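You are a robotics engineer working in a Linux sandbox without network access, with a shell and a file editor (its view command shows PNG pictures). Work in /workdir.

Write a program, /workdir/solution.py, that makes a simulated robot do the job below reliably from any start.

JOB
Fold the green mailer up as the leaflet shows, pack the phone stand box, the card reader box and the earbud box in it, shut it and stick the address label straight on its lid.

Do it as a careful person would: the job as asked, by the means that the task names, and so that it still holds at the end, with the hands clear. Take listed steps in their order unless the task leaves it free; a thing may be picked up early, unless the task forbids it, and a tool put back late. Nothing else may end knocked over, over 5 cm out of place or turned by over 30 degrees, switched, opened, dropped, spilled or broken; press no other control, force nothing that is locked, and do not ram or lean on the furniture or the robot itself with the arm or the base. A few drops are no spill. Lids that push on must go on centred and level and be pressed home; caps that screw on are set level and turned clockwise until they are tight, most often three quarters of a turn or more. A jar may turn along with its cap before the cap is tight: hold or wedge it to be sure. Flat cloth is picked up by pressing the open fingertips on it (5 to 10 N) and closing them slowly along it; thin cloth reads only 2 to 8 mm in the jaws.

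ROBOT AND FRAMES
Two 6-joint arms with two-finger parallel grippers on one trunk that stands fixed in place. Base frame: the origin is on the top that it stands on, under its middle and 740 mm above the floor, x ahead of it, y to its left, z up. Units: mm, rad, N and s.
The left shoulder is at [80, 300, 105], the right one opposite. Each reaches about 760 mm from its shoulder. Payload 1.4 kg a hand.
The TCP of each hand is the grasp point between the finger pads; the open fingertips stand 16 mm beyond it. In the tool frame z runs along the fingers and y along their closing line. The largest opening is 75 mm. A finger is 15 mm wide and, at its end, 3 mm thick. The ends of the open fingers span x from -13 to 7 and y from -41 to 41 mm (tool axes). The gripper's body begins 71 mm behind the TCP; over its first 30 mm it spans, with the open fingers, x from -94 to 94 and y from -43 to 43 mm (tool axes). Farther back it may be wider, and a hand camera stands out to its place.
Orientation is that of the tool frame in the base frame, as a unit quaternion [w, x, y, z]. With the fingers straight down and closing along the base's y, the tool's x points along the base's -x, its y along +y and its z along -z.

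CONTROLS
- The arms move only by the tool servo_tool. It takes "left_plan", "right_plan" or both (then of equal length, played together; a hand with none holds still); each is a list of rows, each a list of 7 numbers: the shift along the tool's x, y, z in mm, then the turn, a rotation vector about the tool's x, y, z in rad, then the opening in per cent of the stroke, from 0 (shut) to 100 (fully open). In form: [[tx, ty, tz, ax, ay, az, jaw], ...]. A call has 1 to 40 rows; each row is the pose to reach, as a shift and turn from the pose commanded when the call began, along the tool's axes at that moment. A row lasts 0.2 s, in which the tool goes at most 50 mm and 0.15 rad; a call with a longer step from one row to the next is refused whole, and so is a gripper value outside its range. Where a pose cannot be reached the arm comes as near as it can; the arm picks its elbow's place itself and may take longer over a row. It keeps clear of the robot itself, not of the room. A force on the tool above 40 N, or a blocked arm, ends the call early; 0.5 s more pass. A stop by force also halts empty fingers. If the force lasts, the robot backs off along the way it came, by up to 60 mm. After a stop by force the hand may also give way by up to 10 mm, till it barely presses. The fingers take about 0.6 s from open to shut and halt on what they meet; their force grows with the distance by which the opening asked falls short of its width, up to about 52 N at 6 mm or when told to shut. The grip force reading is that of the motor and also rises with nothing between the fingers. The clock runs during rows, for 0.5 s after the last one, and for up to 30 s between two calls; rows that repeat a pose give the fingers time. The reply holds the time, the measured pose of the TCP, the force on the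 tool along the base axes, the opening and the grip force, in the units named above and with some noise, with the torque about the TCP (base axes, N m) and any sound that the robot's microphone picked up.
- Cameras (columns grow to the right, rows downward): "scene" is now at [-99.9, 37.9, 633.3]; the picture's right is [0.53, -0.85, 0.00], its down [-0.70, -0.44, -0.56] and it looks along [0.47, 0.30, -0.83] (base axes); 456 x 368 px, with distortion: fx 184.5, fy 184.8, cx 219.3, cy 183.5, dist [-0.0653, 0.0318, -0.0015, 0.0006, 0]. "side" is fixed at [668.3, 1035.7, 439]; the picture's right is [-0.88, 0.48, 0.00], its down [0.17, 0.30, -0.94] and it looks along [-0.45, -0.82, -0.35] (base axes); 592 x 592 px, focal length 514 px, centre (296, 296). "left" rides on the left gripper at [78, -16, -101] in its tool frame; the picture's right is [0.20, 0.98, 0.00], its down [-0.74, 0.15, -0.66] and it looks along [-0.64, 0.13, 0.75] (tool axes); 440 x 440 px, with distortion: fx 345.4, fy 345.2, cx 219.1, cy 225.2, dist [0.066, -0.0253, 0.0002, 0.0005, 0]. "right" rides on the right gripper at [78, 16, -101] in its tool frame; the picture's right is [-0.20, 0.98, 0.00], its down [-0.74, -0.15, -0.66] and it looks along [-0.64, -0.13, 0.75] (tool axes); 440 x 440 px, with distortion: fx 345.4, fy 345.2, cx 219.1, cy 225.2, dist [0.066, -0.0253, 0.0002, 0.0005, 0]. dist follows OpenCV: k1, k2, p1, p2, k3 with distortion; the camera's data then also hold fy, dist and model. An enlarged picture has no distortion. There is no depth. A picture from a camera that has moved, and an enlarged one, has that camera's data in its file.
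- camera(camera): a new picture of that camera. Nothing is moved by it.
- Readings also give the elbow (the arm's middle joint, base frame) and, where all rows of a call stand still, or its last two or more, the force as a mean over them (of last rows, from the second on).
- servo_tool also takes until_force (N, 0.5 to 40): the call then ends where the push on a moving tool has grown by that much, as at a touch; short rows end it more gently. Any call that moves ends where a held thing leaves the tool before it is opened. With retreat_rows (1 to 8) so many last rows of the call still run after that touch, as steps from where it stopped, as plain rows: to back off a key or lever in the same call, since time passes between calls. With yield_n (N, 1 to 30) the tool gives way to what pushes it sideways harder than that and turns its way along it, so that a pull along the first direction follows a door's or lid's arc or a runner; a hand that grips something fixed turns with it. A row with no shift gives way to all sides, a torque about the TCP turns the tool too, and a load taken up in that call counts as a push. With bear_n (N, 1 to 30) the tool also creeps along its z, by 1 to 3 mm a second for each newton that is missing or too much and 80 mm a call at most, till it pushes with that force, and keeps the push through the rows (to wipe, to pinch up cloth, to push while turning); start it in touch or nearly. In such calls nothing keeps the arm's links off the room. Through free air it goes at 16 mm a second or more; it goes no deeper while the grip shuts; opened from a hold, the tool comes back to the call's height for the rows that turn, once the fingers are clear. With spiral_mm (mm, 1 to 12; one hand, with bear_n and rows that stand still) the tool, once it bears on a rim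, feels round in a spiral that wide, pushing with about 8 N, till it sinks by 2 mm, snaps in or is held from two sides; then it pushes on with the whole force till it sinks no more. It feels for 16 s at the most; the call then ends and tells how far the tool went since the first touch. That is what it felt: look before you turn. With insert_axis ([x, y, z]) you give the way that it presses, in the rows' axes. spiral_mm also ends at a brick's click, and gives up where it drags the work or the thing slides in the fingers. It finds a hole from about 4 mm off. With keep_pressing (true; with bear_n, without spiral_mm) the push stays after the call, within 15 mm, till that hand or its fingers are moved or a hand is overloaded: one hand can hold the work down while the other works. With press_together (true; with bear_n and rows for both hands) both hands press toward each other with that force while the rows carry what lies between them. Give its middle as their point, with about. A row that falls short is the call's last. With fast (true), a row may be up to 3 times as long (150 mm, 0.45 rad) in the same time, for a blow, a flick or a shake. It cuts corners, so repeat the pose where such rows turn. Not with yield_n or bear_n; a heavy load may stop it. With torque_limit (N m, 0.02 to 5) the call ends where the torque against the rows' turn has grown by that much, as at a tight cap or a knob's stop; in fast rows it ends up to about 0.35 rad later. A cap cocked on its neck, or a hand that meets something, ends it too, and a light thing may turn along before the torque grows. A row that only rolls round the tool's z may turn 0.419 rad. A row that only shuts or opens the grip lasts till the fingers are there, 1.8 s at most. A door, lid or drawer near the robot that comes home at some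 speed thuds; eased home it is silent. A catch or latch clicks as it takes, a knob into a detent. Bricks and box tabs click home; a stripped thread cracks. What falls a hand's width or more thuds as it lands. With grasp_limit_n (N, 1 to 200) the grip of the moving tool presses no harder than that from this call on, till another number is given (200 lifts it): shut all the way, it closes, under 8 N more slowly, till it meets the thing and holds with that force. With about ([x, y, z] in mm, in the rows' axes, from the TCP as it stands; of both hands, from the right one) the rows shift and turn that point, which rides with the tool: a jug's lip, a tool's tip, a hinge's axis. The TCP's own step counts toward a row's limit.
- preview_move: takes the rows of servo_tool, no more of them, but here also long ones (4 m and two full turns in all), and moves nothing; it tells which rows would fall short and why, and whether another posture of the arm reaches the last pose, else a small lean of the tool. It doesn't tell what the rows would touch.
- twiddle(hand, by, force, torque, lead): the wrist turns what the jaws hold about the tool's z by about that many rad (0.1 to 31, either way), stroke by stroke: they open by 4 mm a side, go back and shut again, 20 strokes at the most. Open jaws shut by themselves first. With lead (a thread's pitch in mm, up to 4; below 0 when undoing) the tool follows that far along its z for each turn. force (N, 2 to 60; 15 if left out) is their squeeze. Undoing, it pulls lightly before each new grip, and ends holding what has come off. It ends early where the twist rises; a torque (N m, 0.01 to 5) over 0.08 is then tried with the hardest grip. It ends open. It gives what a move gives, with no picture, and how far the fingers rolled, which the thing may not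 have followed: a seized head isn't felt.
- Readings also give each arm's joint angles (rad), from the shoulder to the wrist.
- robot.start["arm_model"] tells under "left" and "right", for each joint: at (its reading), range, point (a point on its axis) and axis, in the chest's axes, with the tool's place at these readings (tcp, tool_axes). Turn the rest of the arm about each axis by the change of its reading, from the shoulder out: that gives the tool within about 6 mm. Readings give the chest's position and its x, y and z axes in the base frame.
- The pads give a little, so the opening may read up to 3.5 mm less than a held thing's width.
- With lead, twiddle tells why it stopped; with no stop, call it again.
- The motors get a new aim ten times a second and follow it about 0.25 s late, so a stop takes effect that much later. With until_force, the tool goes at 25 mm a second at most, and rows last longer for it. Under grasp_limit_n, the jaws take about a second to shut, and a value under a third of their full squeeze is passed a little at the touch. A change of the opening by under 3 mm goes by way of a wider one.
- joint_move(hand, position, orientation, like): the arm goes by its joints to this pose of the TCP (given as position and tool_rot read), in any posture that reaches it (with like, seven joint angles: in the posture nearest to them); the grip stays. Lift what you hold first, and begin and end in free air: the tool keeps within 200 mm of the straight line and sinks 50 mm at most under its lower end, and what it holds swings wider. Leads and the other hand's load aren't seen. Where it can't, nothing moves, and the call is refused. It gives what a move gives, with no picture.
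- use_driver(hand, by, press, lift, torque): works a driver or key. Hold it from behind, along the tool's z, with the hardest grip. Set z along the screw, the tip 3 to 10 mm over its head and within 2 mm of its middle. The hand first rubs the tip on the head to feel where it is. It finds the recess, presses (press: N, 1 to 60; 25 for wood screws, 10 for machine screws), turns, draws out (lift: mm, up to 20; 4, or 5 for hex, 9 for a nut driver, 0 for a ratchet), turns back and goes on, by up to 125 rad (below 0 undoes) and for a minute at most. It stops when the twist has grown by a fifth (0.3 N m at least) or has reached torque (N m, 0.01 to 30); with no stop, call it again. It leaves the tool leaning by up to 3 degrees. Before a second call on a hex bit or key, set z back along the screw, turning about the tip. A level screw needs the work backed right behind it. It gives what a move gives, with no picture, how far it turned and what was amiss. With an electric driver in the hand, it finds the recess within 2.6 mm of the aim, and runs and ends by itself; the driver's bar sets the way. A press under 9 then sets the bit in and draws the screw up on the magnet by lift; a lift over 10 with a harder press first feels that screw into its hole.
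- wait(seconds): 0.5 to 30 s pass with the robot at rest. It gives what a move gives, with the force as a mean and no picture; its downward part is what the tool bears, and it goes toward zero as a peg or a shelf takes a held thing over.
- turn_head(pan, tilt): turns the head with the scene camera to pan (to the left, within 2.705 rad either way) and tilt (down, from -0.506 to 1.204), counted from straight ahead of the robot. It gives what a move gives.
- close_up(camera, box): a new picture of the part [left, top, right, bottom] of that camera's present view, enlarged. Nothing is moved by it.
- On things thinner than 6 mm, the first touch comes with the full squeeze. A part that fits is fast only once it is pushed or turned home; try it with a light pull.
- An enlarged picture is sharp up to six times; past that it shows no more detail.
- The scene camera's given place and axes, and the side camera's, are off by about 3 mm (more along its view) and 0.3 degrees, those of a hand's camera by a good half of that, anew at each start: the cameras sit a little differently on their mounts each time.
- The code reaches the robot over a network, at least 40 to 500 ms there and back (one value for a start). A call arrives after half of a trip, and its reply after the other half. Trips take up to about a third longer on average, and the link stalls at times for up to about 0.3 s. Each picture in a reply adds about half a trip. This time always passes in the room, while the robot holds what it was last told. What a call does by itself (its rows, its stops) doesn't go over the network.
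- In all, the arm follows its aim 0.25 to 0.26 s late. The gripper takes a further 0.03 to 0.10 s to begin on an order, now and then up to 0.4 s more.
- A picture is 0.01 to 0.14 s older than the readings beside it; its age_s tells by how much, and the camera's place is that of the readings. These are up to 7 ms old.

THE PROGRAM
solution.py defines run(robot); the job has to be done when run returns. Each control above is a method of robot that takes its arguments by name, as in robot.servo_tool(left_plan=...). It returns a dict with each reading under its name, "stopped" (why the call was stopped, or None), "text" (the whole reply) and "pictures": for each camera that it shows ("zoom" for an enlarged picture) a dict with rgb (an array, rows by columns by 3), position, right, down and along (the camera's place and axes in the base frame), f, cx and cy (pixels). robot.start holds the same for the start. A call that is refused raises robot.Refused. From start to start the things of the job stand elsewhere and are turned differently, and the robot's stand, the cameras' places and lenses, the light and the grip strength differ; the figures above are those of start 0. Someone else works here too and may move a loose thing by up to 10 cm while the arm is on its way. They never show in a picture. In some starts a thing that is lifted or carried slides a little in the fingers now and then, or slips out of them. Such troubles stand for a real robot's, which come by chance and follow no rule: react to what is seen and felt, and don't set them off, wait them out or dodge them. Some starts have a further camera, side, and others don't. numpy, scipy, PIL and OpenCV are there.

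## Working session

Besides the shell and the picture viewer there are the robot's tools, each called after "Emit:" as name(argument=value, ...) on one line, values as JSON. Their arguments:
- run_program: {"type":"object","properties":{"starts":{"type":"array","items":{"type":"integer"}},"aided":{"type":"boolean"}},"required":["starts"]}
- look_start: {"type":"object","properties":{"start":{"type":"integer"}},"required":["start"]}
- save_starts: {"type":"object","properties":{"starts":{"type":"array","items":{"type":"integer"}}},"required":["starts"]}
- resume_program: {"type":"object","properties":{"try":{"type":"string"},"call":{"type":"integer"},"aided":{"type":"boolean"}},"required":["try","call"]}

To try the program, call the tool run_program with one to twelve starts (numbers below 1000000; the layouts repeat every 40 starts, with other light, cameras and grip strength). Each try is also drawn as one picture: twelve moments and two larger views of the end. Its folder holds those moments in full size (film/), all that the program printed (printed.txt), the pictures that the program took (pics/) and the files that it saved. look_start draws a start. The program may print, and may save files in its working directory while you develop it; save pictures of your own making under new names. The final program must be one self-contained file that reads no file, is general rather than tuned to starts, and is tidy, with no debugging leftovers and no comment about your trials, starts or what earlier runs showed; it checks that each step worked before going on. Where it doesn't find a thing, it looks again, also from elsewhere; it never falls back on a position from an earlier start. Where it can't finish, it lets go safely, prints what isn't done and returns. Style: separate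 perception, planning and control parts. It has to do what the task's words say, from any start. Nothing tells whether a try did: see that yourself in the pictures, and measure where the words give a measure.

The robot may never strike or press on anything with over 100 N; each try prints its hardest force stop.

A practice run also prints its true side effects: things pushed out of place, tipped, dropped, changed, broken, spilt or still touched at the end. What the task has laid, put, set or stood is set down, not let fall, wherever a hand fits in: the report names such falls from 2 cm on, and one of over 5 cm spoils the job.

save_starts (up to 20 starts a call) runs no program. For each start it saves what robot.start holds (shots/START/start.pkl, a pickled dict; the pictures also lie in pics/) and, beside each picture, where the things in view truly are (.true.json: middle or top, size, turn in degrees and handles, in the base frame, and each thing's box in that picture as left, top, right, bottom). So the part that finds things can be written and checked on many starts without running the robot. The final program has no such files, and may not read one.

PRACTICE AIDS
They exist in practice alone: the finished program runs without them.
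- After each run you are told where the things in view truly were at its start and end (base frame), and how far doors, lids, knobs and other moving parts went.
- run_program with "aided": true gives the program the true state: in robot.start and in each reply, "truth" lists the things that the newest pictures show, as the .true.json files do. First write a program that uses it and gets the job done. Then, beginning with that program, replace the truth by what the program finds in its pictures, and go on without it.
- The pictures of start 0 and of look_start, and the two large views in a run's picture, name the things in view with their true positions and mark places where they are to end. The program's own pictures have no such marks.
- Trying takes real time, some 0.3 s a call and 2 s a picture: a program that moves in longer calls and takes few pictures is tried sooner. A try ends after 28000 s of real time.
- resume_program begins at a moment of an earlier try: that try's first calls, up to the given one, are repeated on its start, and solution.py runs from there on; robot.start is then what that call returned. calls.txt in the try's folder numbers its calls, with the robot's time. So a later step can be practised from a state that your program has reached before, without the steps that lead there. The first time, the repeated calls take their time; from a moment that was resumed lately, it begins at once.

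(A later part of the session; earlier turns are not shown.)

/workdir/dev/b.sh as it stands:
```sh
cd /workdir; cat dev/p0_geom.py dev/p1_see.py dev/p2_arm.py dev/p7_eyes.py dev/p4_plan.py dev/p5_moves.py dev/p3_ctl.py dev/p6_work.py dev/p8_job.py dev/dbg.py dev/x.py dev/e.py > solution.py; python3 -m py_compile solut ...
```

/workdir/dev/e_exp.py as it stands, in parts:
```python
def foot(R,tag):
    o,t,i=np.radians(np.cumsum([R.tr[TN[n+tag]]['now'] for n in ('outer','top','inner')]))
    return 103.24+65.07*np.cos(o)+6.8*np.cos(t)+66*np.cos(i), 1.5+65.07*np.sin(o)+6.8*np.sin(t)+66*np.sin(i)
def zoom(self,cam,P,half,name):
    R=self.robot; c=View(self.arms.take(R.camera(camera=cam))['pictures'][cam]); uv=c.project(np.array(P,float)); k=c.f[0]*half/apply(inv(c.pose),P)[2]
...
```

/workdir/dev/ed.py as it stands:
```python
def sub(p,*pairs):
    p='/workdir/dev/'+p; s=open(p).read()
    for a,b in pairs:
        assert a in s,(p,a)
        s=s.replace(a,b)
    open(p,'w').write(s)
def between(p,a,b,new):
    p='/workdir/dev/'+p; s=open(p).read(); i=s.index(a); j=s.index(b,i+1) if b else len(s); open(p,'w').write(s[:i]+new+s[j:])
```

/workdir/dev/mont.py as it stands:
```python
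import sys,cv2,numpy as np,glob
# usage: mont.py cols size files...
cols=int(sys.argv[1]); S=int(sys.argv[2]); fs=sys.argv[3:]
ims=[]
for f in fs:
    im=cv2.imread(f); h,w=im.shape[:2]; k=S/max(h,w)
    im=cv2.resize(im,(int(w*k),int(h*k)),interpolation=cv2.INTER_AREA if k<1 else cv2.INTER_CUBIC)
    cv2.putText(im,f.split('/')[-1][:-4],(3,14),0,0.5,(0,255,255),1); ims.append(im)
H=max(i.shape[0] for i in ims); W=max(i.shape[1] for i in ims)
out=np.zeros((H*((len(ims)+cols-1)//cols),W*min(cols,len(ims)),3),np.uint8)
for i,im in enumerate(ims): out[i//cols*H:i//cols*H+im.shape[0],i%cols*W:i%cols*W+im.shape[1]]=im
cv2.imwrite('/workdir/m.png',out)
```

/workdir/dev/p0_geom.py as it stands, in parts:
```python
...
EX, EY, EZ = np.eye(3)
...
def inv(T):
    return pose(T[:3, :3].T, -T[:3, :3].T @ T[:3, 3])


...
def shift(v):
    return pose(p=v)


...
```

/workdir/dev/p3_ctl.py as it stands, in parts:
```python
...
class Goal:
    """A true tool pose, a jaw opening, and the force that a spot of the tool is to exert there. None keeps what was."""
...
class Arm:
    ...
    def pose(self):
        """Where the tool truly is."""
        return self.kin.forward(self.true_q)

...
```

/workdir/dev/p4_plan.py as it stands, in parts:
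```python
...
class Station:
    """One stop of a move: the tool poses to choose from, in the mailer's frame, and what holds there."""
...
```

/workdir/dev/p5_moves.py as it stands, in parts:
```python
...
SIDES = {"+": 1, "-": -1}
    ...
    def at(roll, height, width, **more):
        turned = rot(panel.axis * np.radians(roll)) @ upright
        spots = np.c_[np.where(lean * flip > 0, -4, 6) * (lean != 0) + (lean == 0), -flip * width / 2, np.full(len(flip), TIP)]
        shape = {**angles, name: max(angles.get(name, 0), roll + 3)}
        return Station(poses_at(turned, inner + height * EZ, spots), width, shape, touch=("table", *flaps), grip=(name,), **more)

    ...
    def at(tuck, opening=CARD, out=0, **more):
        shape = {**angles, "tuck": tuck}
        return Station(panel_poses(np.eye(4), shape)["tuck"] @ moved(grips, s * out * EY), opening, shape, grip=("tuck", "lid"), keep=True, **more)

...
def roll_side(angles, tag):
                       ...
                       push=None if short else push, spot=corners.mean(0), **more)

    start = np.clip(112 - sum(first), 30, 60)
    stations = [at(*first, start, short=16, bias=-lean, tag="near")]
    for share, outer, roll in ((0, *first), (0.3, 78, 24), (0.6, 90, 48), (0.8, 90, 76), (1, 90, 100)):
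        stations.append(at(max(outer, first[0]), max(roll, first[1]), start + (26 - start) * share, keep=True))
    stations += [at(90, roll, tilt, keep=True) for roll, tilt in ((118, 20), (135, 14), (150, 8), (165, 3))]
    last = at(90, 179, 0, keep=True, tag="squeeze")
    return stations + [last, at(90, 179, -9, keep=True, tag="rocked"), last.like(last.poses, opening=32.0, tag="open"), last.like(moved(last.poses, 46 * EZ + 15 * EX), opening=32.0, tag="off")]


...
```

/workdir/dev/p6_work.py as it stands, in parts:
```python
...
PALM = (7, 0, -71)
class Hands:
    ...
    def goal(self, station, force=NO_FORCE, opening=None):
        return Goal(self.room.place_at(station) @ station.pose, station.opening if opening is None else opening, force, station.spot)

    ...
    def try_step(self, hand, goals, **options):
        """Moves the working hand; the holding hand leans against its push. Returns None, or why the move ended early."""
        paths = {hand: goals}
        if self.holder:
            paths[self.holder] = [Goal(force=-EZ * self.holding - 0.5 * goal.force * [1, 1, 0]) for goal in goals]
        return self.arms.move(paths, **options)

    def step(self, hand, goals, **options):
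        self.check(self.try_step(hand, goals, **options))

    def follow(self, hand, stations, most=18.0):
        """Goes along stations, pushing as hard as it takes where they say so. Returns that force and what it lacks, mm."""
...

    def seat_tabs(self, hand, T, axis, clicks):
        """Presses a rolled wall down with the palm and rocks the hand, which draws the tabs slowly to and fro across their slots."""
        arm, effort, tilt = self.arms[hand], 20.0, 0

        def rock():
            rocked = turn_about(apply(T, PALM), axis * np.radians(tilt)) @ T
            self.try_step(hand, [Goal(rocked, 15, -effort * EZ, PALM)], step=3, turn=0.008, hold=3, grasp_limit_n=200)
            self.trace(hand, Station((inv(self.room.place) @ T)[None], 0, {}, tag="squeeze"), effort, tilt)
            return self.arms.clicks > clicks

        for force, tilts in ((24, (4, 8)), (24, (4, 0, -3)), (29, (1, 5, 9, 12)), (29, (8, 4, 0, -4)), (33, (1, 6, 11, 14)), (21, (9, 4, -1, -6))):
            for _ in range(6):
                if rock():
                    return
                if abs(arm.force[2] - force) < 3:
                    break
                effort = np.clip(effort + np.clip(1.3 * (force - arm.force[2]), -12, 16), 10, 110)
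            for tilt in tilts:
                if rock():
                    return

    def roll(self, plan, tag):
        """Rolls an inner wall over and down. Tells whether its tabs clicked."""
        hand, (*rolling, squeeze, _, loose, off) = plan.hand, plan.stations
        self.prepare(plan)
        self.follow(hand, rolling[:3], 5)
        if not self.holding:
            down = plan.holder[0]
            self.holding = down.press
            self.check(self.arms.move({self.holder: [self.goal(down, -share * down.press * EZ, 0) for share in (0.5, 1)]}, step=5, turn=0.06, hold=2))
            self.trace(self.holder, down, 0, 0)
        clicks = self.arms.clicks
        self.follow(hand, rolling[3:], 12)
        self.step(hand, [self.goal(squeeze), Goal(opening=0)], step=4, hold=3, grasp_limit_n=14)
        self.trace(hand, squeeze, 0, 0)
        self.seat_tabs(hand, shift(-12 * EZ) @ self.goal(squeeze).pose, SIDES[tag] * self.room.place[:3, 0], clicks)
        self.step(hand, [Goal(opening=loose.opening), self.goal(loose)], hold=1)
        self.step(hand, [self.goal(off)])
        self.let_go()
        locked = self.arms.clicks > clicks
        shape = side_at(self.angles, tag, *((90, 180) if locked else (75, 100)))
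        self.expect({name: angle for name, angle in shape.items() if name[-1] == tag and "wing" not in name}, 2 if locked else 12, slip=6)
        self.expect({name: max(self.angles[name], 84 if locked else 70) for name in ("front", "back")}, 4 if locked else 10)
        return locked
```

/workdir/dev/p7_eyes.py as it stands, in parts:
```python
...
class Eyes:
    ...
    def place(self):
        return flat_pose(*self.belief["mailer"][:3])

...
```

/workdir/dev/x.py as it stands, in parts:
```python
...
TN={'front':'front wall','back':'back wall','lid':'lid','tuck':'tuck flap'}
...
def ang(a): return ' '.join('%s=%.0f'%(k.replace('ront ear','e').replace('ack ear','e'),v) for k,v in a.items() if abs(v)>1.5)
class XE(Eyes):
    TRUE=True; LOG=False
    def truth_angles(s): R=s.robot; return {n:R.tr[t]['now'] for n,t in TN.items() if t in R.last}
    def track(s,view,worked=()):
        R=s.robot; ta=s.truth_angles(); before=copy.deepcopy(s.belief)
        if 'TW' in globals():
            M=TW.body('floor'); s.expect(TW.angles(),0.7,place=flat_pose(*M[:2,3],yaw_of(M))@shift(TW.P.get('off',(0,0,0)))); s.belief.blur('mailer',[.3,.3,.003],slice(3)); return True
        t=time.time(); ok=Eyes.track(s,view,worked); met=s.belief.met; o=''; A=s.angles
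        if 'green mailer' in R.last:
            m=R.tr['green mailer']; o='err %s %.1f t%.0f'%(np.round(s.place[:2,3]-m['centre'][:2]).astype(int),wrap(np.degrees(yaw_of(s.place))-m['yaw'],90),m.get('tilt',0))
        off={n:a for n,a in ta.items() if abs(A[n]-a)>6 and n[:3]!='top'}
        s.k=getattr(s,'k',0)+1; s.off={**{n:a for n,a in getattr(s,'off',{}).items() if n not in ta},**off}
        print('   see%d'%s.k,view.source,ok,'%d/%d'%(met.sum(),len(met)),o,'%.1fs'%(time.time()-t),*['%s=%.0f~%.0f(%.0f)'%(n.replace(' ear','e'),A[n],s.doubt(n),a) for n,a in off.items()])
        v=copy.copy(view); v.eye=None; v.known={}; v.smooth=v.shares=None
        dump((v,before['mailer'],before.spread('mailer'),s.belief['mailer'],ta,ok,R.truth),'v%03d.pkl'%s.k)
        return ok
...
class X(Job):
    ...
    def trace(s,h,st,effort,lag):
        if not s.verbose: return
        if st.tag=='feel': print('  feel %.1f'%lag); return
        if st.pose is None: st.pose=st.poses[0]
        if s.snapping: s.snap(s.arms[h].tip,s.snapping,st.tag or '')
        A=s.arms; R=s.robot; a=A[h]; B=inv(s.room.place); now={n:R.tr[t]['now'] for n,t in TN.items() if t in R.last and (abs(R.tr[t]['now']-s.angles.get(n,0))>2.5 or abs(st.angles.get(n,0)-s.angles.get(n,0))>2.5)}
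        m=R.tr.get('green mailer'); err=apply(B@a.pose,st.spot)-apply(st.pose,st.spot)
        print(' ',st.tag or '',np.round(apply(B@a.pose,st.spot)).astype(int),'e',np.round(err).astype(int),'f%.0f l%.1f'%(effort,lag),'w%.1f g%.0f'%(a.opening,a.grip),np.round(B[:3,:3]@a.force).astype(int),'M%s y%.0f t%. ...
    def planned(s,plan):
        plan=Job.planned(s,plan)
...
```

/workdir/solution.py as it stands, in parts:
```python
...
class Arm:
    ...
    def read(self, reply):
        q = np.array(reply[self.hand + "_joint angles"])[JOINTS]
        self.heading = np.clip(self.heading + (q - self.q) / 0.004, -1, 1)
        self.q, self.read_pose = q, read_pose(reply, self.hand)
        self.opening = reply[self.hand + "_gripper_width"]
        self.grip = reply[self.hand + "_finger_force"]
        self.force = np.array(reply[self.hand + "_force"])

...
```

```bash
cd /workdir/dev; cat > e1.py <<'E'
from ed import *
between('p6_work.py','    def seat_tabs(','    def roll(self, plan, tag):','''    def seat_tabs(self, hand, T):
        """Presses a rolled wall down with the palm while the fingers hold it shut, and lets it spring slowly back across its slots."""
        arm, clicks = self.arms[hand], self.arms.clicks

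        def clicked(efforts, openings, squeeze=8):
            goals = [Goal(T, opening, -effort * EZ, PALM) for effort, opening in np.broadcast(efforts, openings)]
            self.try_step(hand, goals, step=3, hold=3, grasp_limit_n=squeeze)
            self.trace(hand, Station((inv(self.room.place) @ T)[None], 0, {}, tag="squeeze"), np.ravel(efforts)[-1], squeeze)
            return self.arms.clicks > clicks

        for force in (27, 30, 24, 32):
            effort = 16.0
            for _ in range(7):
                if clicked(effort, 0):
                    return True
                if arm.force[2] > force - 2:
                    break
                effort += np.clip(1.5 * (force - arm.force[2]), 4, 12)
            for squeeze in (8, 40):
                if squeeze > 8 and (clicked(effort, 0, squeeze) or clicked(effort, 0)):
                    return True
                if clicked(effort, arm.opening + np.linspace(-1.5, 8, 24)):
                    return True
            if clicked(np.linspace(effort, 16, 14), arm.jaw):
                return True
        return False

''')
sub('p6_work.py',('''        clicks = self.arms.clicks
        self.follow(hand, rolling[3:], 12)''','''        self.follow(hand, rolling[3:], 12)'''),
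('''        self.seat_tabs(hand, shift(-12 * EZ) @ self.goal(squeeze).pose, SIDES[tag] * self.room.place[:3, 0], clicks)
        self.step(hand, [Goal(opening=loose.opening), self.goal(loose)], hold=1)''','''        locked = self.seat_tabs(hand, shift(-12 * EZ) @ self.goal(squeeze).pose)
        self.step(hand, [Goal(opening=loose.opening), self.goal(loose)], hold=1, grasp_limit_n=200)'''),
('''        locked = self.arms.clicks > clicks
''',''),('(*rolling, squeeze, _, loose, off)','(*rolling, squeeze, loose, off)'))
sub('p5_moves.py',('at(90, 179, -9, keep=True, tag="rocked"), ',''))
sub('x.py',("ang(now))\n","ang(now),*(['Y%.2f z%.2f'%foot(R,'+' if st.pose[1,3]>0 else '-')] if st.tag=='squeeze' else []))\n"),
("class XE(","""def foot(R,tag):
    o,t,i=np.radians(np.cumsum([R.tr[TN[n+tag]]['now'] if TN[n+tag] in R.tr else 0 for n in ('outer','top','inner')]))
    return 103.24+65.07*np.cos(o)+6.8*np.cos(t)+66*np.cos(i), 1.5+65.07*np.sin(o)+6.8*np.sin(t)+66*np.sin(i)
class XE("""))
E
python3 e1.py; cd ..; sh dev/b.sh; cat dev/p8_job.py
```

```text
# ----------------------------------------------------------------------------
# The job, step by step
# ----------------------------------------------------------------------------

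SCAN = ((-350, 300), (200, 500), (450, 0), (200, -500), (-350, -300))  # points that the head turns to, to see all round


class Job(Hands):

    def __init__(self, robot):
        arms = Arms(robot)
        super().__init__(arms, Eyes(arms))
        self.loose = ["label", *ITEMS]
        self.home = None  # where the feeder stood, once it has been moved

    def attempt(self, step, *args, tries=5):
        """Runs a step; after trouble it frees the hands, looks again and starts the step anew."""
        self.room.caution = 0
        for self.failures in range(tries):
            try:
                return step(*args)
            except Trouble as trouble:
                print(f"{step.__name__}: {trouble}")
                self.come_free()
                self.room.caution += 7 * ("would meet" in str(trouble))
                if self.failures == tries - 1:
                    raise
                self.look_round()

    def look(self, hand=None, worked=()):
        """Looks at the mailer from a hand and from the head, and from elsewhere till the creases worked on have been seen."""
        eyes = self.eyes
        if hand:
            eyes.track(eyes.hand_view(hand), worked)
        eyes.track(eyes.head_view(apply(eyes.place, (-50, 0, 40)), 230), [name for name in worked if eyes.doubt(name) > 3.5])
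        self.refresh()
        for name in list(worked) * 2:
            if eyes.doubt(name) > 3.5 and self.go_to_see(hand, name):
                eyes.track(eyes.hand_view(hand), [name])
                self.refresh()

    def go_to_see(self, hand, name):
        """Takes a hand's camera to a place nearby from which a panel's edges show."""
        arm, poses = self.arms[hand], panel_poses(self.room.place, self.angles)
        aim = apply(poses[name], (*PANELS[name].outline.mean(0), 0))
        q = lookouts(self.room, self.angles, hand, arm.mount, [aim], (200, 330), self.rng, [self.balls(other(hand))])
        way = np.linalg.norm(q - arm.true_q, axis=1)
        q, way = q[np.argsort(way)[:15]], np.sort(way)[:15]
        shown = np.array([np.sum(CARD_SHAPE.edges(poses, (T @ arm.mount)[:3, 3])[0] == list(PANELS).index(name)) for T in arm.kin.forward(q)])
        orders = [[(hand, q[i], arm.jaw)] for i in np.argsort(12 * way - np.minimum(shown, 25))[:3] if shown[i] >= 10]
        if orders:
            self.travel(*orders)
        return bool(orders)

    def confirm(self, hand, least):
        """Looks whether some creases have kept at least so many degrees."""
        self.look(hand, list(least))
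        for name, angle in least.items():
            if self.angles[name] + self.angles.get("top" + name[-1], 0) * ("inner" in name) < angle:
                raise Trouble(f"the {name} panel did not stay folded")

    def look_round(self):
        self.look()
        view = self.eyes.whole_view()
        self.eyes.ground.add(view)
        for name in self.loose:
            self.eyes.find_box(view, name)
        self.refresh()

    def scan(self, names):
        """Turns the head all round to map the table and to find some things. Gives those that it did not see."""
        for point in SCAN:
            view = self.eyes.turn_head(point)
            self.eyes.ground.add(view)
            names = [name for name in names if not self.eyes.find_box(view, name)]
        self.room.table, self.room.fixtures = self.eyes.ground.outline(), self.eyes.ground.fixtures()
        if "label" not in self.eyes.belief:
            self.room.fixtures["unseen feeder"] = Box(flat_pose(450, 0, 0), (600, 2000, FEEDER[2]))
        self.refresh()
        return names

    def search(self, names):
        """Scans till some things are found, moving the arms in between, since they hide much of the table."""
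        elbows = {hand: [] for hand in HANDS}
        for _ in range(4):
            names = self.scan(names)
            if not names:
                return
            for hand in HANDS:
                elbows[hand].append(self.balls(hand)[-5:-4] + [0, 0, 0, 30])
                self.make_way(hand, elbows[hand])
        raise Trouble(f"the {names[0]} was not found")

    def locate(self, name, hand=None):
        """Finds a thing that should be near where it was: from a hand, else from the head with the arms out of its sight."""
        eyes, point = self.eyes, np.r_[self.eyes.belief[name][:2], SHAPES[name].foot]
        if not (hand and eyes.find_box(eyes.hand_view(hand), name) or eyes.find_box(eyes.turn_head(point), name)):
            self.refresh()
            for each in HANDS:
                self.make_way(each, [np.c_[np.linspace(point, View(eyes.head).pose[:3, 3], 12), np.linspace(70, 10, 12)]])
            if not eyes.find_box(eyes.whole_view(), name):
                self.search([name])
        self.refresh()

    def survey(self):
        """Finds the things, and learns how each arm errs by looking at the blank from several postures."""
        eyes = self.eyes
        if not (eyes.find_blank(eyes.scene_view(eyes.head)) or any(eyes.find_blank(eyes.turn_head(point)) for point in SCAN)):
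            raise Trouble("the mailer was not found")
        view = eyes.scene_view(eyes.head)
        missing = self.scan([name for name in self.loose if not eyes.find_box(view, name)])
        aims = apply(self.room.place, [(x, y, 0) for x in (-90, 0, 80) for y in (-130, 0, 130)])
        for hand in sorted(HANDS, key=lambda h: np.linalg.norm(self.arms[h].tip - aims[4])):
            arm, used = self.arms[hand], []
            self.make_way(other(hand), [np.array([[*aims[4][:2], z, 200] for z in (100, 300)])])
            for _ in range(8):
                q = lookouts(self.room, {}, hand, arm.mount, aims, (260, 380), self.rng, [self.balls(other(hand))])
                if len(q):
                    fresh = np.min([np.minimum(np.linalg.norm(q - each, axis=1), 1.3) for each in used], 0) if used else 0
                    self.travel(*[[(hand, each, FULL)] for each in q[np.argsort(0.3 * np.linalg.norm(q - arm.true_q, axis=1) - fresh)[:3]]])
                    if eyes.fit(eyes.hand_view(hand), "mailer", rough=len(used) < 3):
                        used.append(arm.true_q)
                    self.refresh()
                if len(used) == 5:
                    break
            print("  calibrated", hand, len(used))
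        self.search(missing)

    def fetch(self, name, places):
        """Takes a box to a handy spot clear of the blank at some places; where it cannot be gripped, draws it along a little."""
        plan = plan_transfer(self.room, self.angles, name, parking(self.room, self.eyes.ground, name, places))
        if plan:
            T = self.transfer(plan, name)
            self.eyes.belief.put(name, [*T[:2, 3], yaw_of(T)], [4, 4, 0.08])
        else:
            plan = plan_drag(self.room, self.angles, name)
            if plan:
                self.drag(plan, name)
        if plan:
            self.locate(name, plan.hand)
        return bool(plan)

    def clear(self, places):
        """Moves the boxes that lie in the way of the blank at some places."""
        for _ in range(3 * len(ITEMS)):
            near = [name for name in ITEMS if name in self.room.things and distance_to_blank(self.room.things[name].corners[:, :2], places).min() < 45]
            near.sort(key=lambda name: not can_grip(self.room, self.angles, name))
            if not any(self.fetch(name, places + WORK_PLACES) for name in near):
                break

    def move_feeder(self, remaining, places=()):
        if self.home is None:
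            self.home = self.room.things["feeder"].pose
        for _ in range(8):
            if remaining(self.room.things["feeder"].pose) <= 8:
                return
            plan = self.arranged(places, plan_shove, remaining)
            self.shove(plan)
            self.locate("label", plan.hand)
        raise Trouble("the feeder did not follow")

    def clear_feeder(self, places):
        """Pushes the feeder aside if it stands in the way of the blank at some places."""
        if distance_to_blank(self.room.things["feeder"].corners[:, :2], places).min() < 30:
            berths = feeder_berths(self.room, self.eyes.ground, places)
            self.move_feeder(lambda place: np.linalg.norm(berths - place[:2, 3], axis=1).min(initial=1e3) - 25)

    def present_feeder(self):
        """Sees that the feeder stands where it stood, or as little turned from that as the hands need."""
        self.locate("label")
        place = self.room.things["feeder"].pose
        home = place if self.home is None else self.home
        if self.home is not None or not can_peel(self.room, place):
            goals = (home @ flat_pose(0, 0, turn) for turn in (0, -0.15, 0.15, -0.3, 0.3))
            goal = next((goal for goal in goals if all(can_peel(self.room, goal @ flat_pose(0, 0, turn)) for turn in (-0.1, 0.1))), home)
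            self.move_feeder(lambda place: max(gap(place, goal)[0] - 18, 200 * gap(place, goal)[1] - 12), LID_PLACES)

    def planned(self, plan):
        if plan is None:
            raise Trouble("no way to do it was found")
        return plan

    def arrange(self, places, planner, *args):
        """A plan for a move, or None. Where it cannot be done as the mailer lies, that is first moved, to one of some places if possible."""
        plan, here = planner(self.room, self.angles, *args), self.room.place
        for place in [place for each in (places, ANY_PLACES) for place in sorted(each, key=lambda place: apart(here, place))] * bool(places):
            if plan:
                break
            room = self.room
            if room.card_clearance(place, self.angles) > 5 and planner(room.at(place), self.angles, *args) and mailer_path(room, self.angles, place):
                self.move_mailer(place, 10)
                plan = planner(self.room, self.angles, *args)
        return plan

    def arranged(self, places, planner, *args):
        return self.planned(self.arrange(places, planner, *args))

    def lift(self, name, wanted):
        """Pinches a flap up till it rests at an angle."""
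        plan = self.arranged(FLAT_PLACES * (name != "front"), plan_pinch, name)
        self.pinch(plan, name, wanted)
        self.confirm(plan.hand, {name: wanted - 6})

    def move_mailer(self, goal, tolerance=30):
        for _ in range(8):
            if apart(self.room.place, goal) < tolerance:
                return
            plan = self.planned(plan_slide(self.room, self.angles, self.planned(mailer_path(self.room, self.angles, goal))))
            self.slide(plan)
            self.look(plan.hand)
        raise Trouble("the mailer did not follow")

    def settle_in(self):
        """Clears the way to where the work is done, and takes the blank there."""
        bare = self.room.without("feeder", *self.loose)
        goals = (place for place in FLAT_PLACES if bare.card_clearance(place, self.angles) > 5)
        path = self.planned(next(filter(None, (mailer_path(bare, self.angles, goal) for goal in goals)), None))
        self.clear(path[::2] + path[-1:] + WORK_PLACES)
        self.clear_feeder(path[-1:] + WORK_PLACES)
        self.move_mailer(path[-1], 15)

    def stand_front(self):
        plan = self.arranged(FLAT_PLACES, plan_bend_front)
        self.bend_front(plan, 15)
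        self.confirm(plan.hand, {"front": 76})

    def lift_back(self):
        plan = self.arranged(FLAT_PLACES, plan_crease_back)
        self.crease_back(plan, 14)
        self.confirm(plan.hand, {"back": 25})

    def stand_back(self):
        plan = self.arranged(BACK_PLACES, plan_fold_back)
        self.fold(plan, 15, "back", 86)
        self.confirm(plan.hand, {"back": 74})

    def turn_ear(self, name):
        plan = self.arranged(EAR_PLACES, plan_ear, name)
        self.fold(plan, 10, name, 80)
        self.confirm(plan.hand, {name: 55})

    def curl(self, tag):
        plan = self.arranged(EAR_PLACES, plan_curl, tag)
        self.fold(plan, 3, "outer" + tag, 50)
        self.confirm(plan.hand, {"outer" + tag: 32})

    def lock_side(self, tag):
        plan = self.arranged(SIDE_PLACES[tag], plan_roll, tag)
        locked = self.roll(plan, tag)
        self.look(plan.hand)
        if not locked:
            raise Trouble("the tabs did not click")

    def turn_wing(self, name):
        plan = self.arranged(WING_PLACES[name[-1]], plan_wing, name)
        self.fold(plan, 18, name, 95)
        self.confirm(plan.hand, {name: 84})

    def pack(self, name):
        """Puts a box in the middle of the mailer, on what lies there."""
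        for _ in range(4):
            plan = can_grip(self.room, self.angles, name) and self.arrange(PACK_PLACES, plan_pack, name)
            if plan or not self.fetch(name, WORK_PLACES):
                break
        plan = self.planned(plan or None)
        T = self.transfer(plan, name)
        if not (self.eyes.sees_top(self.eyes.hand_view(plan.hand), name, T) or self.eyes.sees_top(self.eyes.head_view(T[:3, 3], 120), name, T)):
            raise Trouble(f"the {name} is not seen in the mailer")
        self.loose.remove(name)
        self.eyes.belief.forget(name)
        self.room.filled += ITEMS[name].size[2]
        self.refresh()

    def crease_lid(self):
        plan = self.arranged(LID_PLACES, plan_bend_tuck)
        self.bend_tuck(plan)
        self.confirm(plan.hand, {"tuck": 35})

    def shut_lid(self):
        plan = self.arranged(EAR_PLACES, plan_finish)
        self.tuck_in(plan, 15)
        self.confirm(plan.hand, {"lid": 85})

    def stick_label(self):
        self.locate("label")
        plan = self.planned(plan_label(self.room, self.angles))
        if not self.take_label(plan):
            raise Trouble("the label did not come off")
        self.lay_label(plan)
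```

```bash
cd /workdir/dev; cat > e1.py <<'E'
from ed import *
sub('p6_work.py',("if clicked(effort, arm.opening + np.linspace(-1.5, 8, 24)):","if clicked(effort + np.linspace(0, 4, 24), arm.opening + np.linspace(-1.5, 8, 24)):"))
E
python3 e1.py; cd ..; sh dev/b.sh; python3 -c "import ast;ast.parse(open('solution.py').read())"
```

```text
(no output)
```

Emit:
resume_program(try="058_start25", call=501, aided=true)

```text
start 25: the program ran to its end; ended at 1236 s after 103 calls; force stops 0; side effects: none; picture: runs/082_start25/film.png
truly, at the start (base frame, mm): green mailer middle [312.0, 292.0, 2.0], turned 55.0 degrees; phone stand box middle [265.0, -29.0, 9.0], turned -42.0 degrees; green mailer inside top [309.0, 295.0, 3.0], turned 55.0 degrees; card reader box middle [85.0, 73.0, 9.0], turned 162.0 degrees; earbud box middle [311.0, -148.0, 10.0], turned -135.0 degrees; address label middle [118.0, 618.0, 75.0], turned 120.0 degrees; green mailer front wall middle [389.0, 239.0, 2.0], turned to 0.0 degrees (shut 90.0, open 0.0); green mailer right front ear middle [461.0, 344.0, 2.0], turned to -0.0 degrees (shut 90.0, open 0.0); green mailer right outer wall middle [390.0, 404.0, 2.0], turned to 0.0 degrees (shut 90.0, open 0.0); green mailer right wall top middle [411.0, 433.0, 2.0], turned to 0.0 degrees (shut 90.0, open 0.0); green mailer right inner wall middle [431.0, 462.0, 2.0], turned to 0.0 degrees (shut 90.0, open 0.0); green mailer back wall middle [235.0, 346.0, 2.0], turned to -0.0 degrees (shut 90.0, open 0.0); green mailer right back ear middle [309.0, 450.0, 2.0], turned to 0.0 degrees (shut 90.0, open 0.0); green mailer left front ear middle [316.0, 135.0, 2.0], turned to -0.0 degrees (shut 90.0, open 0.0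); green mailer left outer wall middle [235.0, 181.0, 2.0], turned to 0.0 degrees (shut 90.0, open 0.0); green mailer left wall top middle [214.0, 151.0, 2.0], turned to 0.0 degrees (shut 90.0, open 0.0)
truly, at the end (base frame, mm): green mailer middle [308.0, -33.0, 2.0], turned -73.0 degrees; phone stand box middle [273.0, 644.0, 9.0], turned 44.0 degrees; green mailer inside top [311.0, -32.0, 3.0], turned -73.0 degrees; card reader box middle [277.0, -325.0, 9.0], turned 179.0 degrees; earbud box middle [369.0, 717.0, 10.0], turned -45.0 degrees; address label middle [118.0, 618.0, 75.0], turned 120.0 degrees; green mailer left inner wall middle [278.0, 67.0, 69.0], turned to 71.0 degrees (shut 90.0, open 0.0); green mailer left wall top middle [269.0, 97.0, 61.0], turned to 40.5 degrees (shut 90.0, open 0.0); green mailer left front ear middle [244.0, 53.0, 35.0], turned to 87.8 degrees (shut 90.0, open 0.0); green mailer left outer wall middle [273.0, 82.0, 30.0], turned to 58.9 degrees (shut 90.0, open 0.0); green mailer left back ear middle [319.0, 75.0, 38.0], turned to 89.0 degrees (shut 90.0, open 0.0); green mailer right front ear middle [301.0, -155.0, 34.0], turned to 56.1 degrees (shut 90.0, open 0.0); green mailer left lid wing middle [362.0, 105.0, 123.0], turned to -1.5 degrees (shut 90.0, open 0.0); green mailer right inner wall middle [360.0, -208.0, 46.0], turned to 61.4 degrees (shut 90.0, open 0.0); green mailer right outer wall middle [346.0, -163.0, 7.0], turned to 10.5 degrees (shut 90.0, open 0.0); green mailer right wall top middle [356.0, -197.0, 14.0], turned to 2.1 degrees (shut 90.0, open 0.0)
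truly, parts that move: green mailer front wall turns from 90 (shut) to 0 (open) degrees: 0 at the start, 0 to 89.8 on the way, 85.9 at the end; green mailer right front ear turns from 90 (shut) to 0 (open) degrees: -0 at the start, -0 to 56.9 on the way, 56.1 at the end; green mailer right outer wall turns from 90 (shut) to 0 (open) degrees: 0 at the start, 0 to 11.9 on the way, 10.5 at the end; green mailer right wall top turns from 90 (shut) to 0 (open) degrees: 0 at the start, 0 to 2.2 on the way, 2.1 at the end; green mailer right inner wall turns from 90 (shut) to 0 (open) degrees: 0 at the start, 0 to 62 on the way, 61.4 at the end; green mailer back wall turns from 90 (shut) to 0 (open) degrees: -0 at the start, -0 to 63.2 on the way, 63.2 at the end; green mailer right back ear turns from 90 (shut) to 0 (open) degrees: 0 at the start, 0 to 138.2 on the way, 80.5 at the end; green mailer left front ear turns from 90 (shut) to 0 (open) degrees: -0 at the start, -0 to 91.7 on the way, 87.8 at the end
Trouble('the tabs did not click')
```

```bash
cd /workdir; d=$(ls -d runs/* | tail -1); echo $d; sed -n '/squeeze/,$p' $d/log.txt | cut -c1-200 | sed 's/M\[.*t[0-9] //; s/fe+=[0-9]* be+=[0-9]* outer+=[0-9]* inner+=[0-9]* fe-=90 be-=90//' | tail -120
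```

```text
runs/082_start25
  squeeze [-27 -93  39] e [-3  1  4] f0 l0.0 w14.2 g8 [-1 -3  6] be+=84 fe-=90 outer-=90 top-=40 inner-=128 Y85.46 z7.04
  squeeze [ -30 -100   25] e [-5  0  2] f16 l8.0 w10.4 g7 [ 0 -3 10]  outer-=90 top-=54 inner-=123 Y94.17 z4.63
  squeeze [ -30 -102   24] e [-5 -2  1] f28 l8.0 w8.5 g25 [ 1 -1 21]  outer-=90 top-=58 inner-=121 Y96.96 z4.08
  squeeze [ -30 -103   23] e [-5 -3 -1] f37 l8.0 w8.5 g26 [ 1 -1 23]  outer-=90 top-=59 inner-=120 Y96.81 z4.01
  squeeze [ -29 -104   21] e [-5 -4 -3] f43 l8.0 w8.5 g25 [ 0 -1 22]  outer-=90 top-=60 inner-=120 Y96.90 z3.98
  squeeze [ -28 -105   19] e [-4 -5 -4] f50 l8.0 w8.4 g25 [ 0  2 28]  outer-=90 top-=60 inner-=120 Y96.90 z3.97
  squeeze [ -28 -103   17] e [-3 -3 -6] f54 l8.0 w15.9 g0 [ 0  2 26]  outer-=90 top-=70 inner-=106 Y92.60 z3.08
  squeeze [ -28 -105   17] e [-3 -5 -6] f50 l40.0 w8.8 g37 [-2 -4 24]  outer-=90 top-=70 inner-=110 Y96.97 z2.92
  squeeze [ -28 -105   18] e [-3 -5 -5] f50 l8.0 w8.8 g36 [-1 -1 23]  outer-=90 top-=70 inner-=110 Y96.86 z2.92
  squeeze [ -27 -102   17] e [-3 -2 -6] f54 l8.0 w16.2 g0 [-1 -2 26]  outer-=90 top-=70 inner-=109 Y95.02 z2.97
  squeeze [-28 -99  23] e [-4  1 -1] f16 l8.0 w16.2 g0 [-1  0  8]  outer-=90 top-=70 inner-=109 Y94.91 z3.00
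  squeeze [ -28 -101   22] e [-4 -1 -1] f16 l8.0 w9.2 g8 [ 0  2 11]  outer-=90 top-=69 inner-=111 Y96.89 z3.00
  squeeze [ -28 -101   22] e [-3 -1 -1] f28 l8.0 w9.3 g9 [-1  2 18]  outer-=90 top-=69 inner-=111 Y96.89 z3.01
  squeeze [ -27 -103   20] e [-3 -3 -3] f40 l8.0 w9.3 g10 [-1 -1 23]  outer-=90 top-=69 inner-=111 Y96.89 z3.00
  squeeze [ -27 -104   18] e [-3 -5 -5] f50 l8.0 w9.2 g7 [-1  3 25]  outer-=90 top-=69 inner-=111 Y96.89 z3.00
  squeeze [ -28 -106   17] e [-3 -6 -7] f58 l8.0 w9.2 g9 [-1 -3 29]  outer-=90 top-=70 inner-=110 Y96.87 z2.94
  squeeze [ -27 -103   16] e [-2 -3 -7] f62 l8.0 w17.0 g0 [-4 -1 31]  outer-=89 top-=74 inner-=98 Y87.65 z3.25
  squeeze [ -27 -102   16] e [-2 -3 -7] f58 l40.0 w13.4 g32 [-2 -1 30] fe+=56 be+=83 outer+=10 inner+=62 fe-=92 be-=92 outer-=90 top-=70 inner-=104 Y89.94 z3.14
  squeeze [ -26 -103   16] e [-1 -4 -7] f58 l8.0 w12.8 g6 [-3  3 30]  outer-=90 top-=70 inner-=105 Y90.99 z3.13
  squeeze [ -27 -100   16] e [-2  0 -7] f62 l8.0 w20.2 g0 [-1 -2 33]  outer-=90 top-=70 inner-=106 Y93.38 z2.98
  squeeze [-28 -96  22] e [-3  4 -1] f16 l8.0 w20.2 g0 [-1  0 11]  outer-=90 top-=70 inner-=107 Y93.18 z3.06
  squeeze [ -28 -100   22] e [-3  0 -1] f16 l8.0 w12.2 g5 [-1  0 12]  outer-=90 top-=69 inner-=108 Y93.54 z3.06
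  squeeze [ -27 -101   22] e [-3 -1 -1] f28 l8.0 w8.7 g38 [ 0 -5 18]  outer-=90 top-=70 inner-=110 Y96.98 z2.94
  squeeze [ -28 -103   21] e [-3 -3 -3] f37 l8.0 w8.7 g37 [ 0  0 23]  outer-=90 top-=70 inner-=110 Y96.98 z2.93
  squeeze [ -27 -100   20] e [-2  0 -3] f41 l8.0 w16.2 g0 [-1  0 23]  outer-=90 top-=70 inner-=108 Y94.67 z2.97
  squeeze [ -28 -102   21] e [-3 -2 -2] f37 l40.0 w8.5 g36 [-1 -2 22]  outer-=90 top-=70 inner-=110 Y96.98 z2.93
  squeeze [ -28 -102   21] e [-3 -2 -2] f37 l8.0 w8.5 g36 [-1  0 22]  outer-=90 top-=70 inner-=110 Y96.98 z2.93
  squeeze [ -27 -100   20] e [-3 -1 -3] f41 l8.0 w16.1 g0 [ 0  0 23]  outer-=90 top-=70 inner-=109 Y95.49 z2.98
  squeeze [-28 -97  22] e [-3  3 -1] f16 l8.0 w16.1 g0 [-1  0  9]  outer-=90 top-=69 inner-=109 Y95.38 z2.99
  squeeze [ -27 -100   22] e [-3  0 -1] f16 l8.0 w9.0 g19 [-1 -2 13]  outer-=90 top-=69 inner-=111 Y96.99 z2.96
  squeeze [ -27 -100   21] e [-2  0 -2] f28 l8.0 w9.0 g19 [-1 -1 19]  outer-=90 top-=69 inner-=111 Y96.89 z3.00
  squeeze [ -26 -102   18] e [-1 -2 -5] f40 l8.0 w9.1 g20 [-3 -3 23]  outer-=90 top-=70 inner-=110 Y96.87 z2.95
  squeeze [ -26 -104   17] e [-1 -4 -7] f52 l8.0 w9.0 g19 [-1  2 26]  outer-=90 top-=70 inner-=110 Y96.87 z2.95
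  squeeze [ -26 -104   16] e [-1 -5 -7] f61 l8.0 w9.0 g19 [-1  1 34]  outer-=90 top-=70 inner-=110 Y96.87 z2.94
  squeeze [ -27 -102   16] e [-2 -2 -7] f65 l8.0 w16.4 g0 [-1 -3 33]  outer-=90 top-=70 inner-=108 Y95.01 z2.95
  squeeze [ -26 -105   16] e [-2 -5 -7] f61 l40.0 w8.8 g39 [-2  1 34]  outer-=90 top-=70 inner-=110 Y96.97 z2.92
  squeeze [ -26 -104   16] e [-1 -5 -7] f61 l8.0 w8.6 g38 [-2  0 34]  outer-=90 top-=70 inner-=110 Y96.97 z2.91
  squeeze [ -27 -102   16] e [-2 -2 -7] f65 l8.0 w16.4 g0 [-1  3 34]  outer-=90 top-=70 inner-=108 Y95.13 z2.95
  squeeze [-28 -97  23] e [-3  3  0] f16 l8.0 w16.4 g0 [-1 -1 10]  outer-=90 top-=70 inner-=109 Y95.03 z2.99
   see80 left True 50/67 err [-1  3] 0.6 t0 0.9s outer-=65~4(59) inner-=81~8(71)
   see81 scene True 157/178 err [-1  2] -0.5 t0 0.4s inner-=80~7(71)
lock_side: the tabs did not click
Traceback (most recent call last):
  File "solution.py", line 3239, in do
    try: s.attempt(f,*a,tries=tries)
         ~~~~~~~~~^^^^^^^^^^^^^^^^^^
  File "solution.py", line 2863, in attempt
    return step(*args)
  File "solution.py", line 3094, in lock_side
    raise Trouble("the tabs did not click")
<run_path>.Trouble: the tabs did not click
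```

```bash
cd /workdir; ls runs/082_start25 runs/082_start25/film runs/076_start25 | head -80; tail -45 runs/082_start25/calls.txt | cut -c1-150 | head -20
```

```text
runs/076_start25:
calls.txt
ck_again0_1027.0.pkl
f40j0.pkl
f40j22.pkl
f6j22.pkl
film
film.png
log.txt
pics
printed.txt
s24_w13.png
s25_f40j0.png
s26_f40j22.png
s27_f6j22.png
solution.py
v069.pkl
v070.pkl
v071.pkl
v072.pkl
v073.pkl
v074.pkl
v075.pkl
v076.pkl
v077.pkl
v078.pkl
v079.pkl
v080.pkl
v081.pkl
v082.pkl
v083.pkl
w13.pkl

runs/082_start25:
calls.txt
ck_again0_1027.5.pkl
film
film.png
log.txt
pics
printed.txt
s24_roll.png
s25_headroll.png
solution.py
v069.pkl
v070.pkl
v071.pkl
v072.pkl
v073.pkl
v074.pkl
v075.pkl
v076.pkl
v077.pkl
v078.pkl
v079.pkl
v080.pkl
v081.pkl

runs/082_start25/film:
00_985s.png
01_985s.png
02_1043s.png
03_1043s.png
04_1099s.png
05_1099s.png
06_1158s.png
07_1158s.png
08_1225s.png
09_1225s.png
10_1236s.png
11_1236s.png
560 1109.8 s servo_tool
561 1112.5 s servo_tool
562 1114.4 s servo_tool
563 1115.8 s servo_tool
564 1117.2 s servo_tool
565 1118.7 s servo_tool
566 1125.5 s servo_tool
567 1126.9 s servo_tool
568 1128.3 s servo_tool
569 1135.1 s servo_tool
570 1139.3 s servo_tool
571 1143.9 s servo_tool
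572 1145.3 s servo_tool
573 1146.7 s servo_tool
574 1148.1 s servo_tool
575 1149.5 s servo_tool
576 1156.1 s servo_tool
577 1157.7 s servo_tool
578 1159.2 s servo_tool
579 1165.4 s servo_tool
```

View /workdir/runs/082_start25/film.png

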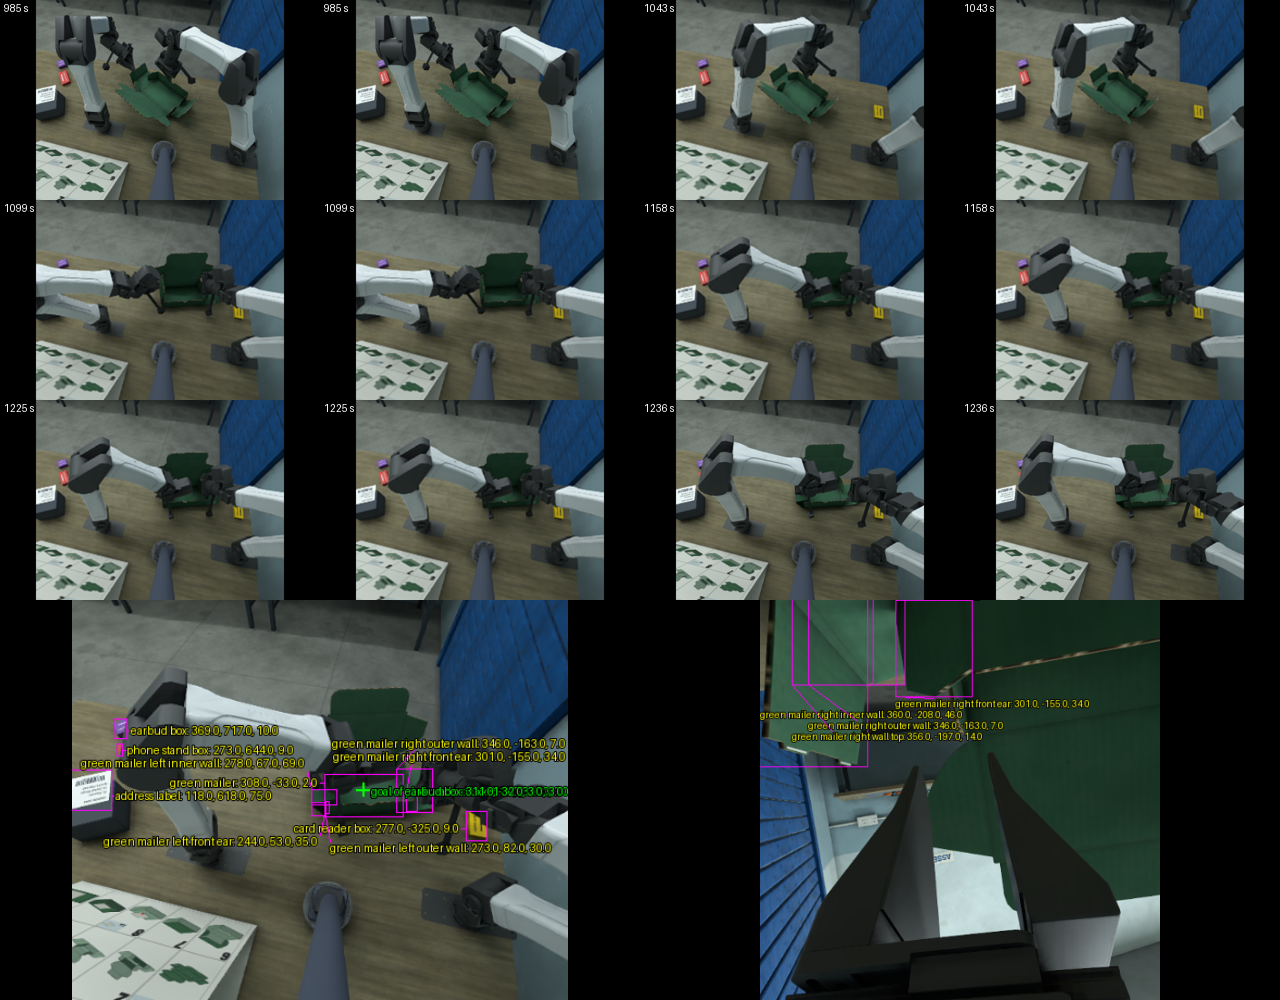

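```bash
cd /workdir; python3 dev/mont.py 2 500 runs/076_start25/s2[4-7]*.png; grep -n -i "tab\|slot" dev/p0_geom.py dev/twin.py | cut -c1-220
```

```text
dev/p0_geom.py:154:            slot = np.array([(x - 13, y - 2.25), (x + 13, y - 2.25), (x + 13, y + 2.25), (x - 13, y + 2.25)])
dev/p0_geom.py:155:            panels["floor"].cuts += [(slot[i], slot[i - 1]) for i in range(4)]
dev/p0_geom.py:156:            SLOTS.append(slot)
dev/p0_geom.py:160:SLOTS = []
dev/twin.py:67:            if n=='floor': x+=''.join(f'<site name="slot{t}" pos="0 {sd*.0965} .0015"/>' for t,sd in(('+',1),('-',-1)))
dev/twin.py:78:<default><geom solref=".004 1" solimp=".98 .998 .001"/></default><asset>{''.join(meshes)}</asset><worldbody><geom name="table" type="plane" size="2 2 1" contype="8" conaffinity="7" friction="{P['mu_t']}" r
dev/twin.py:107:            if k[0]!='table' or k[1].startswith(HANDS): o[k]=o.get(k,0)+f
dev/twin.py:182:            if n=='floor': F+=[(np.c_[sl,np.full(4,3.05)],EZ,np.array([50,40,30.])) for sl in SLOTS]
```

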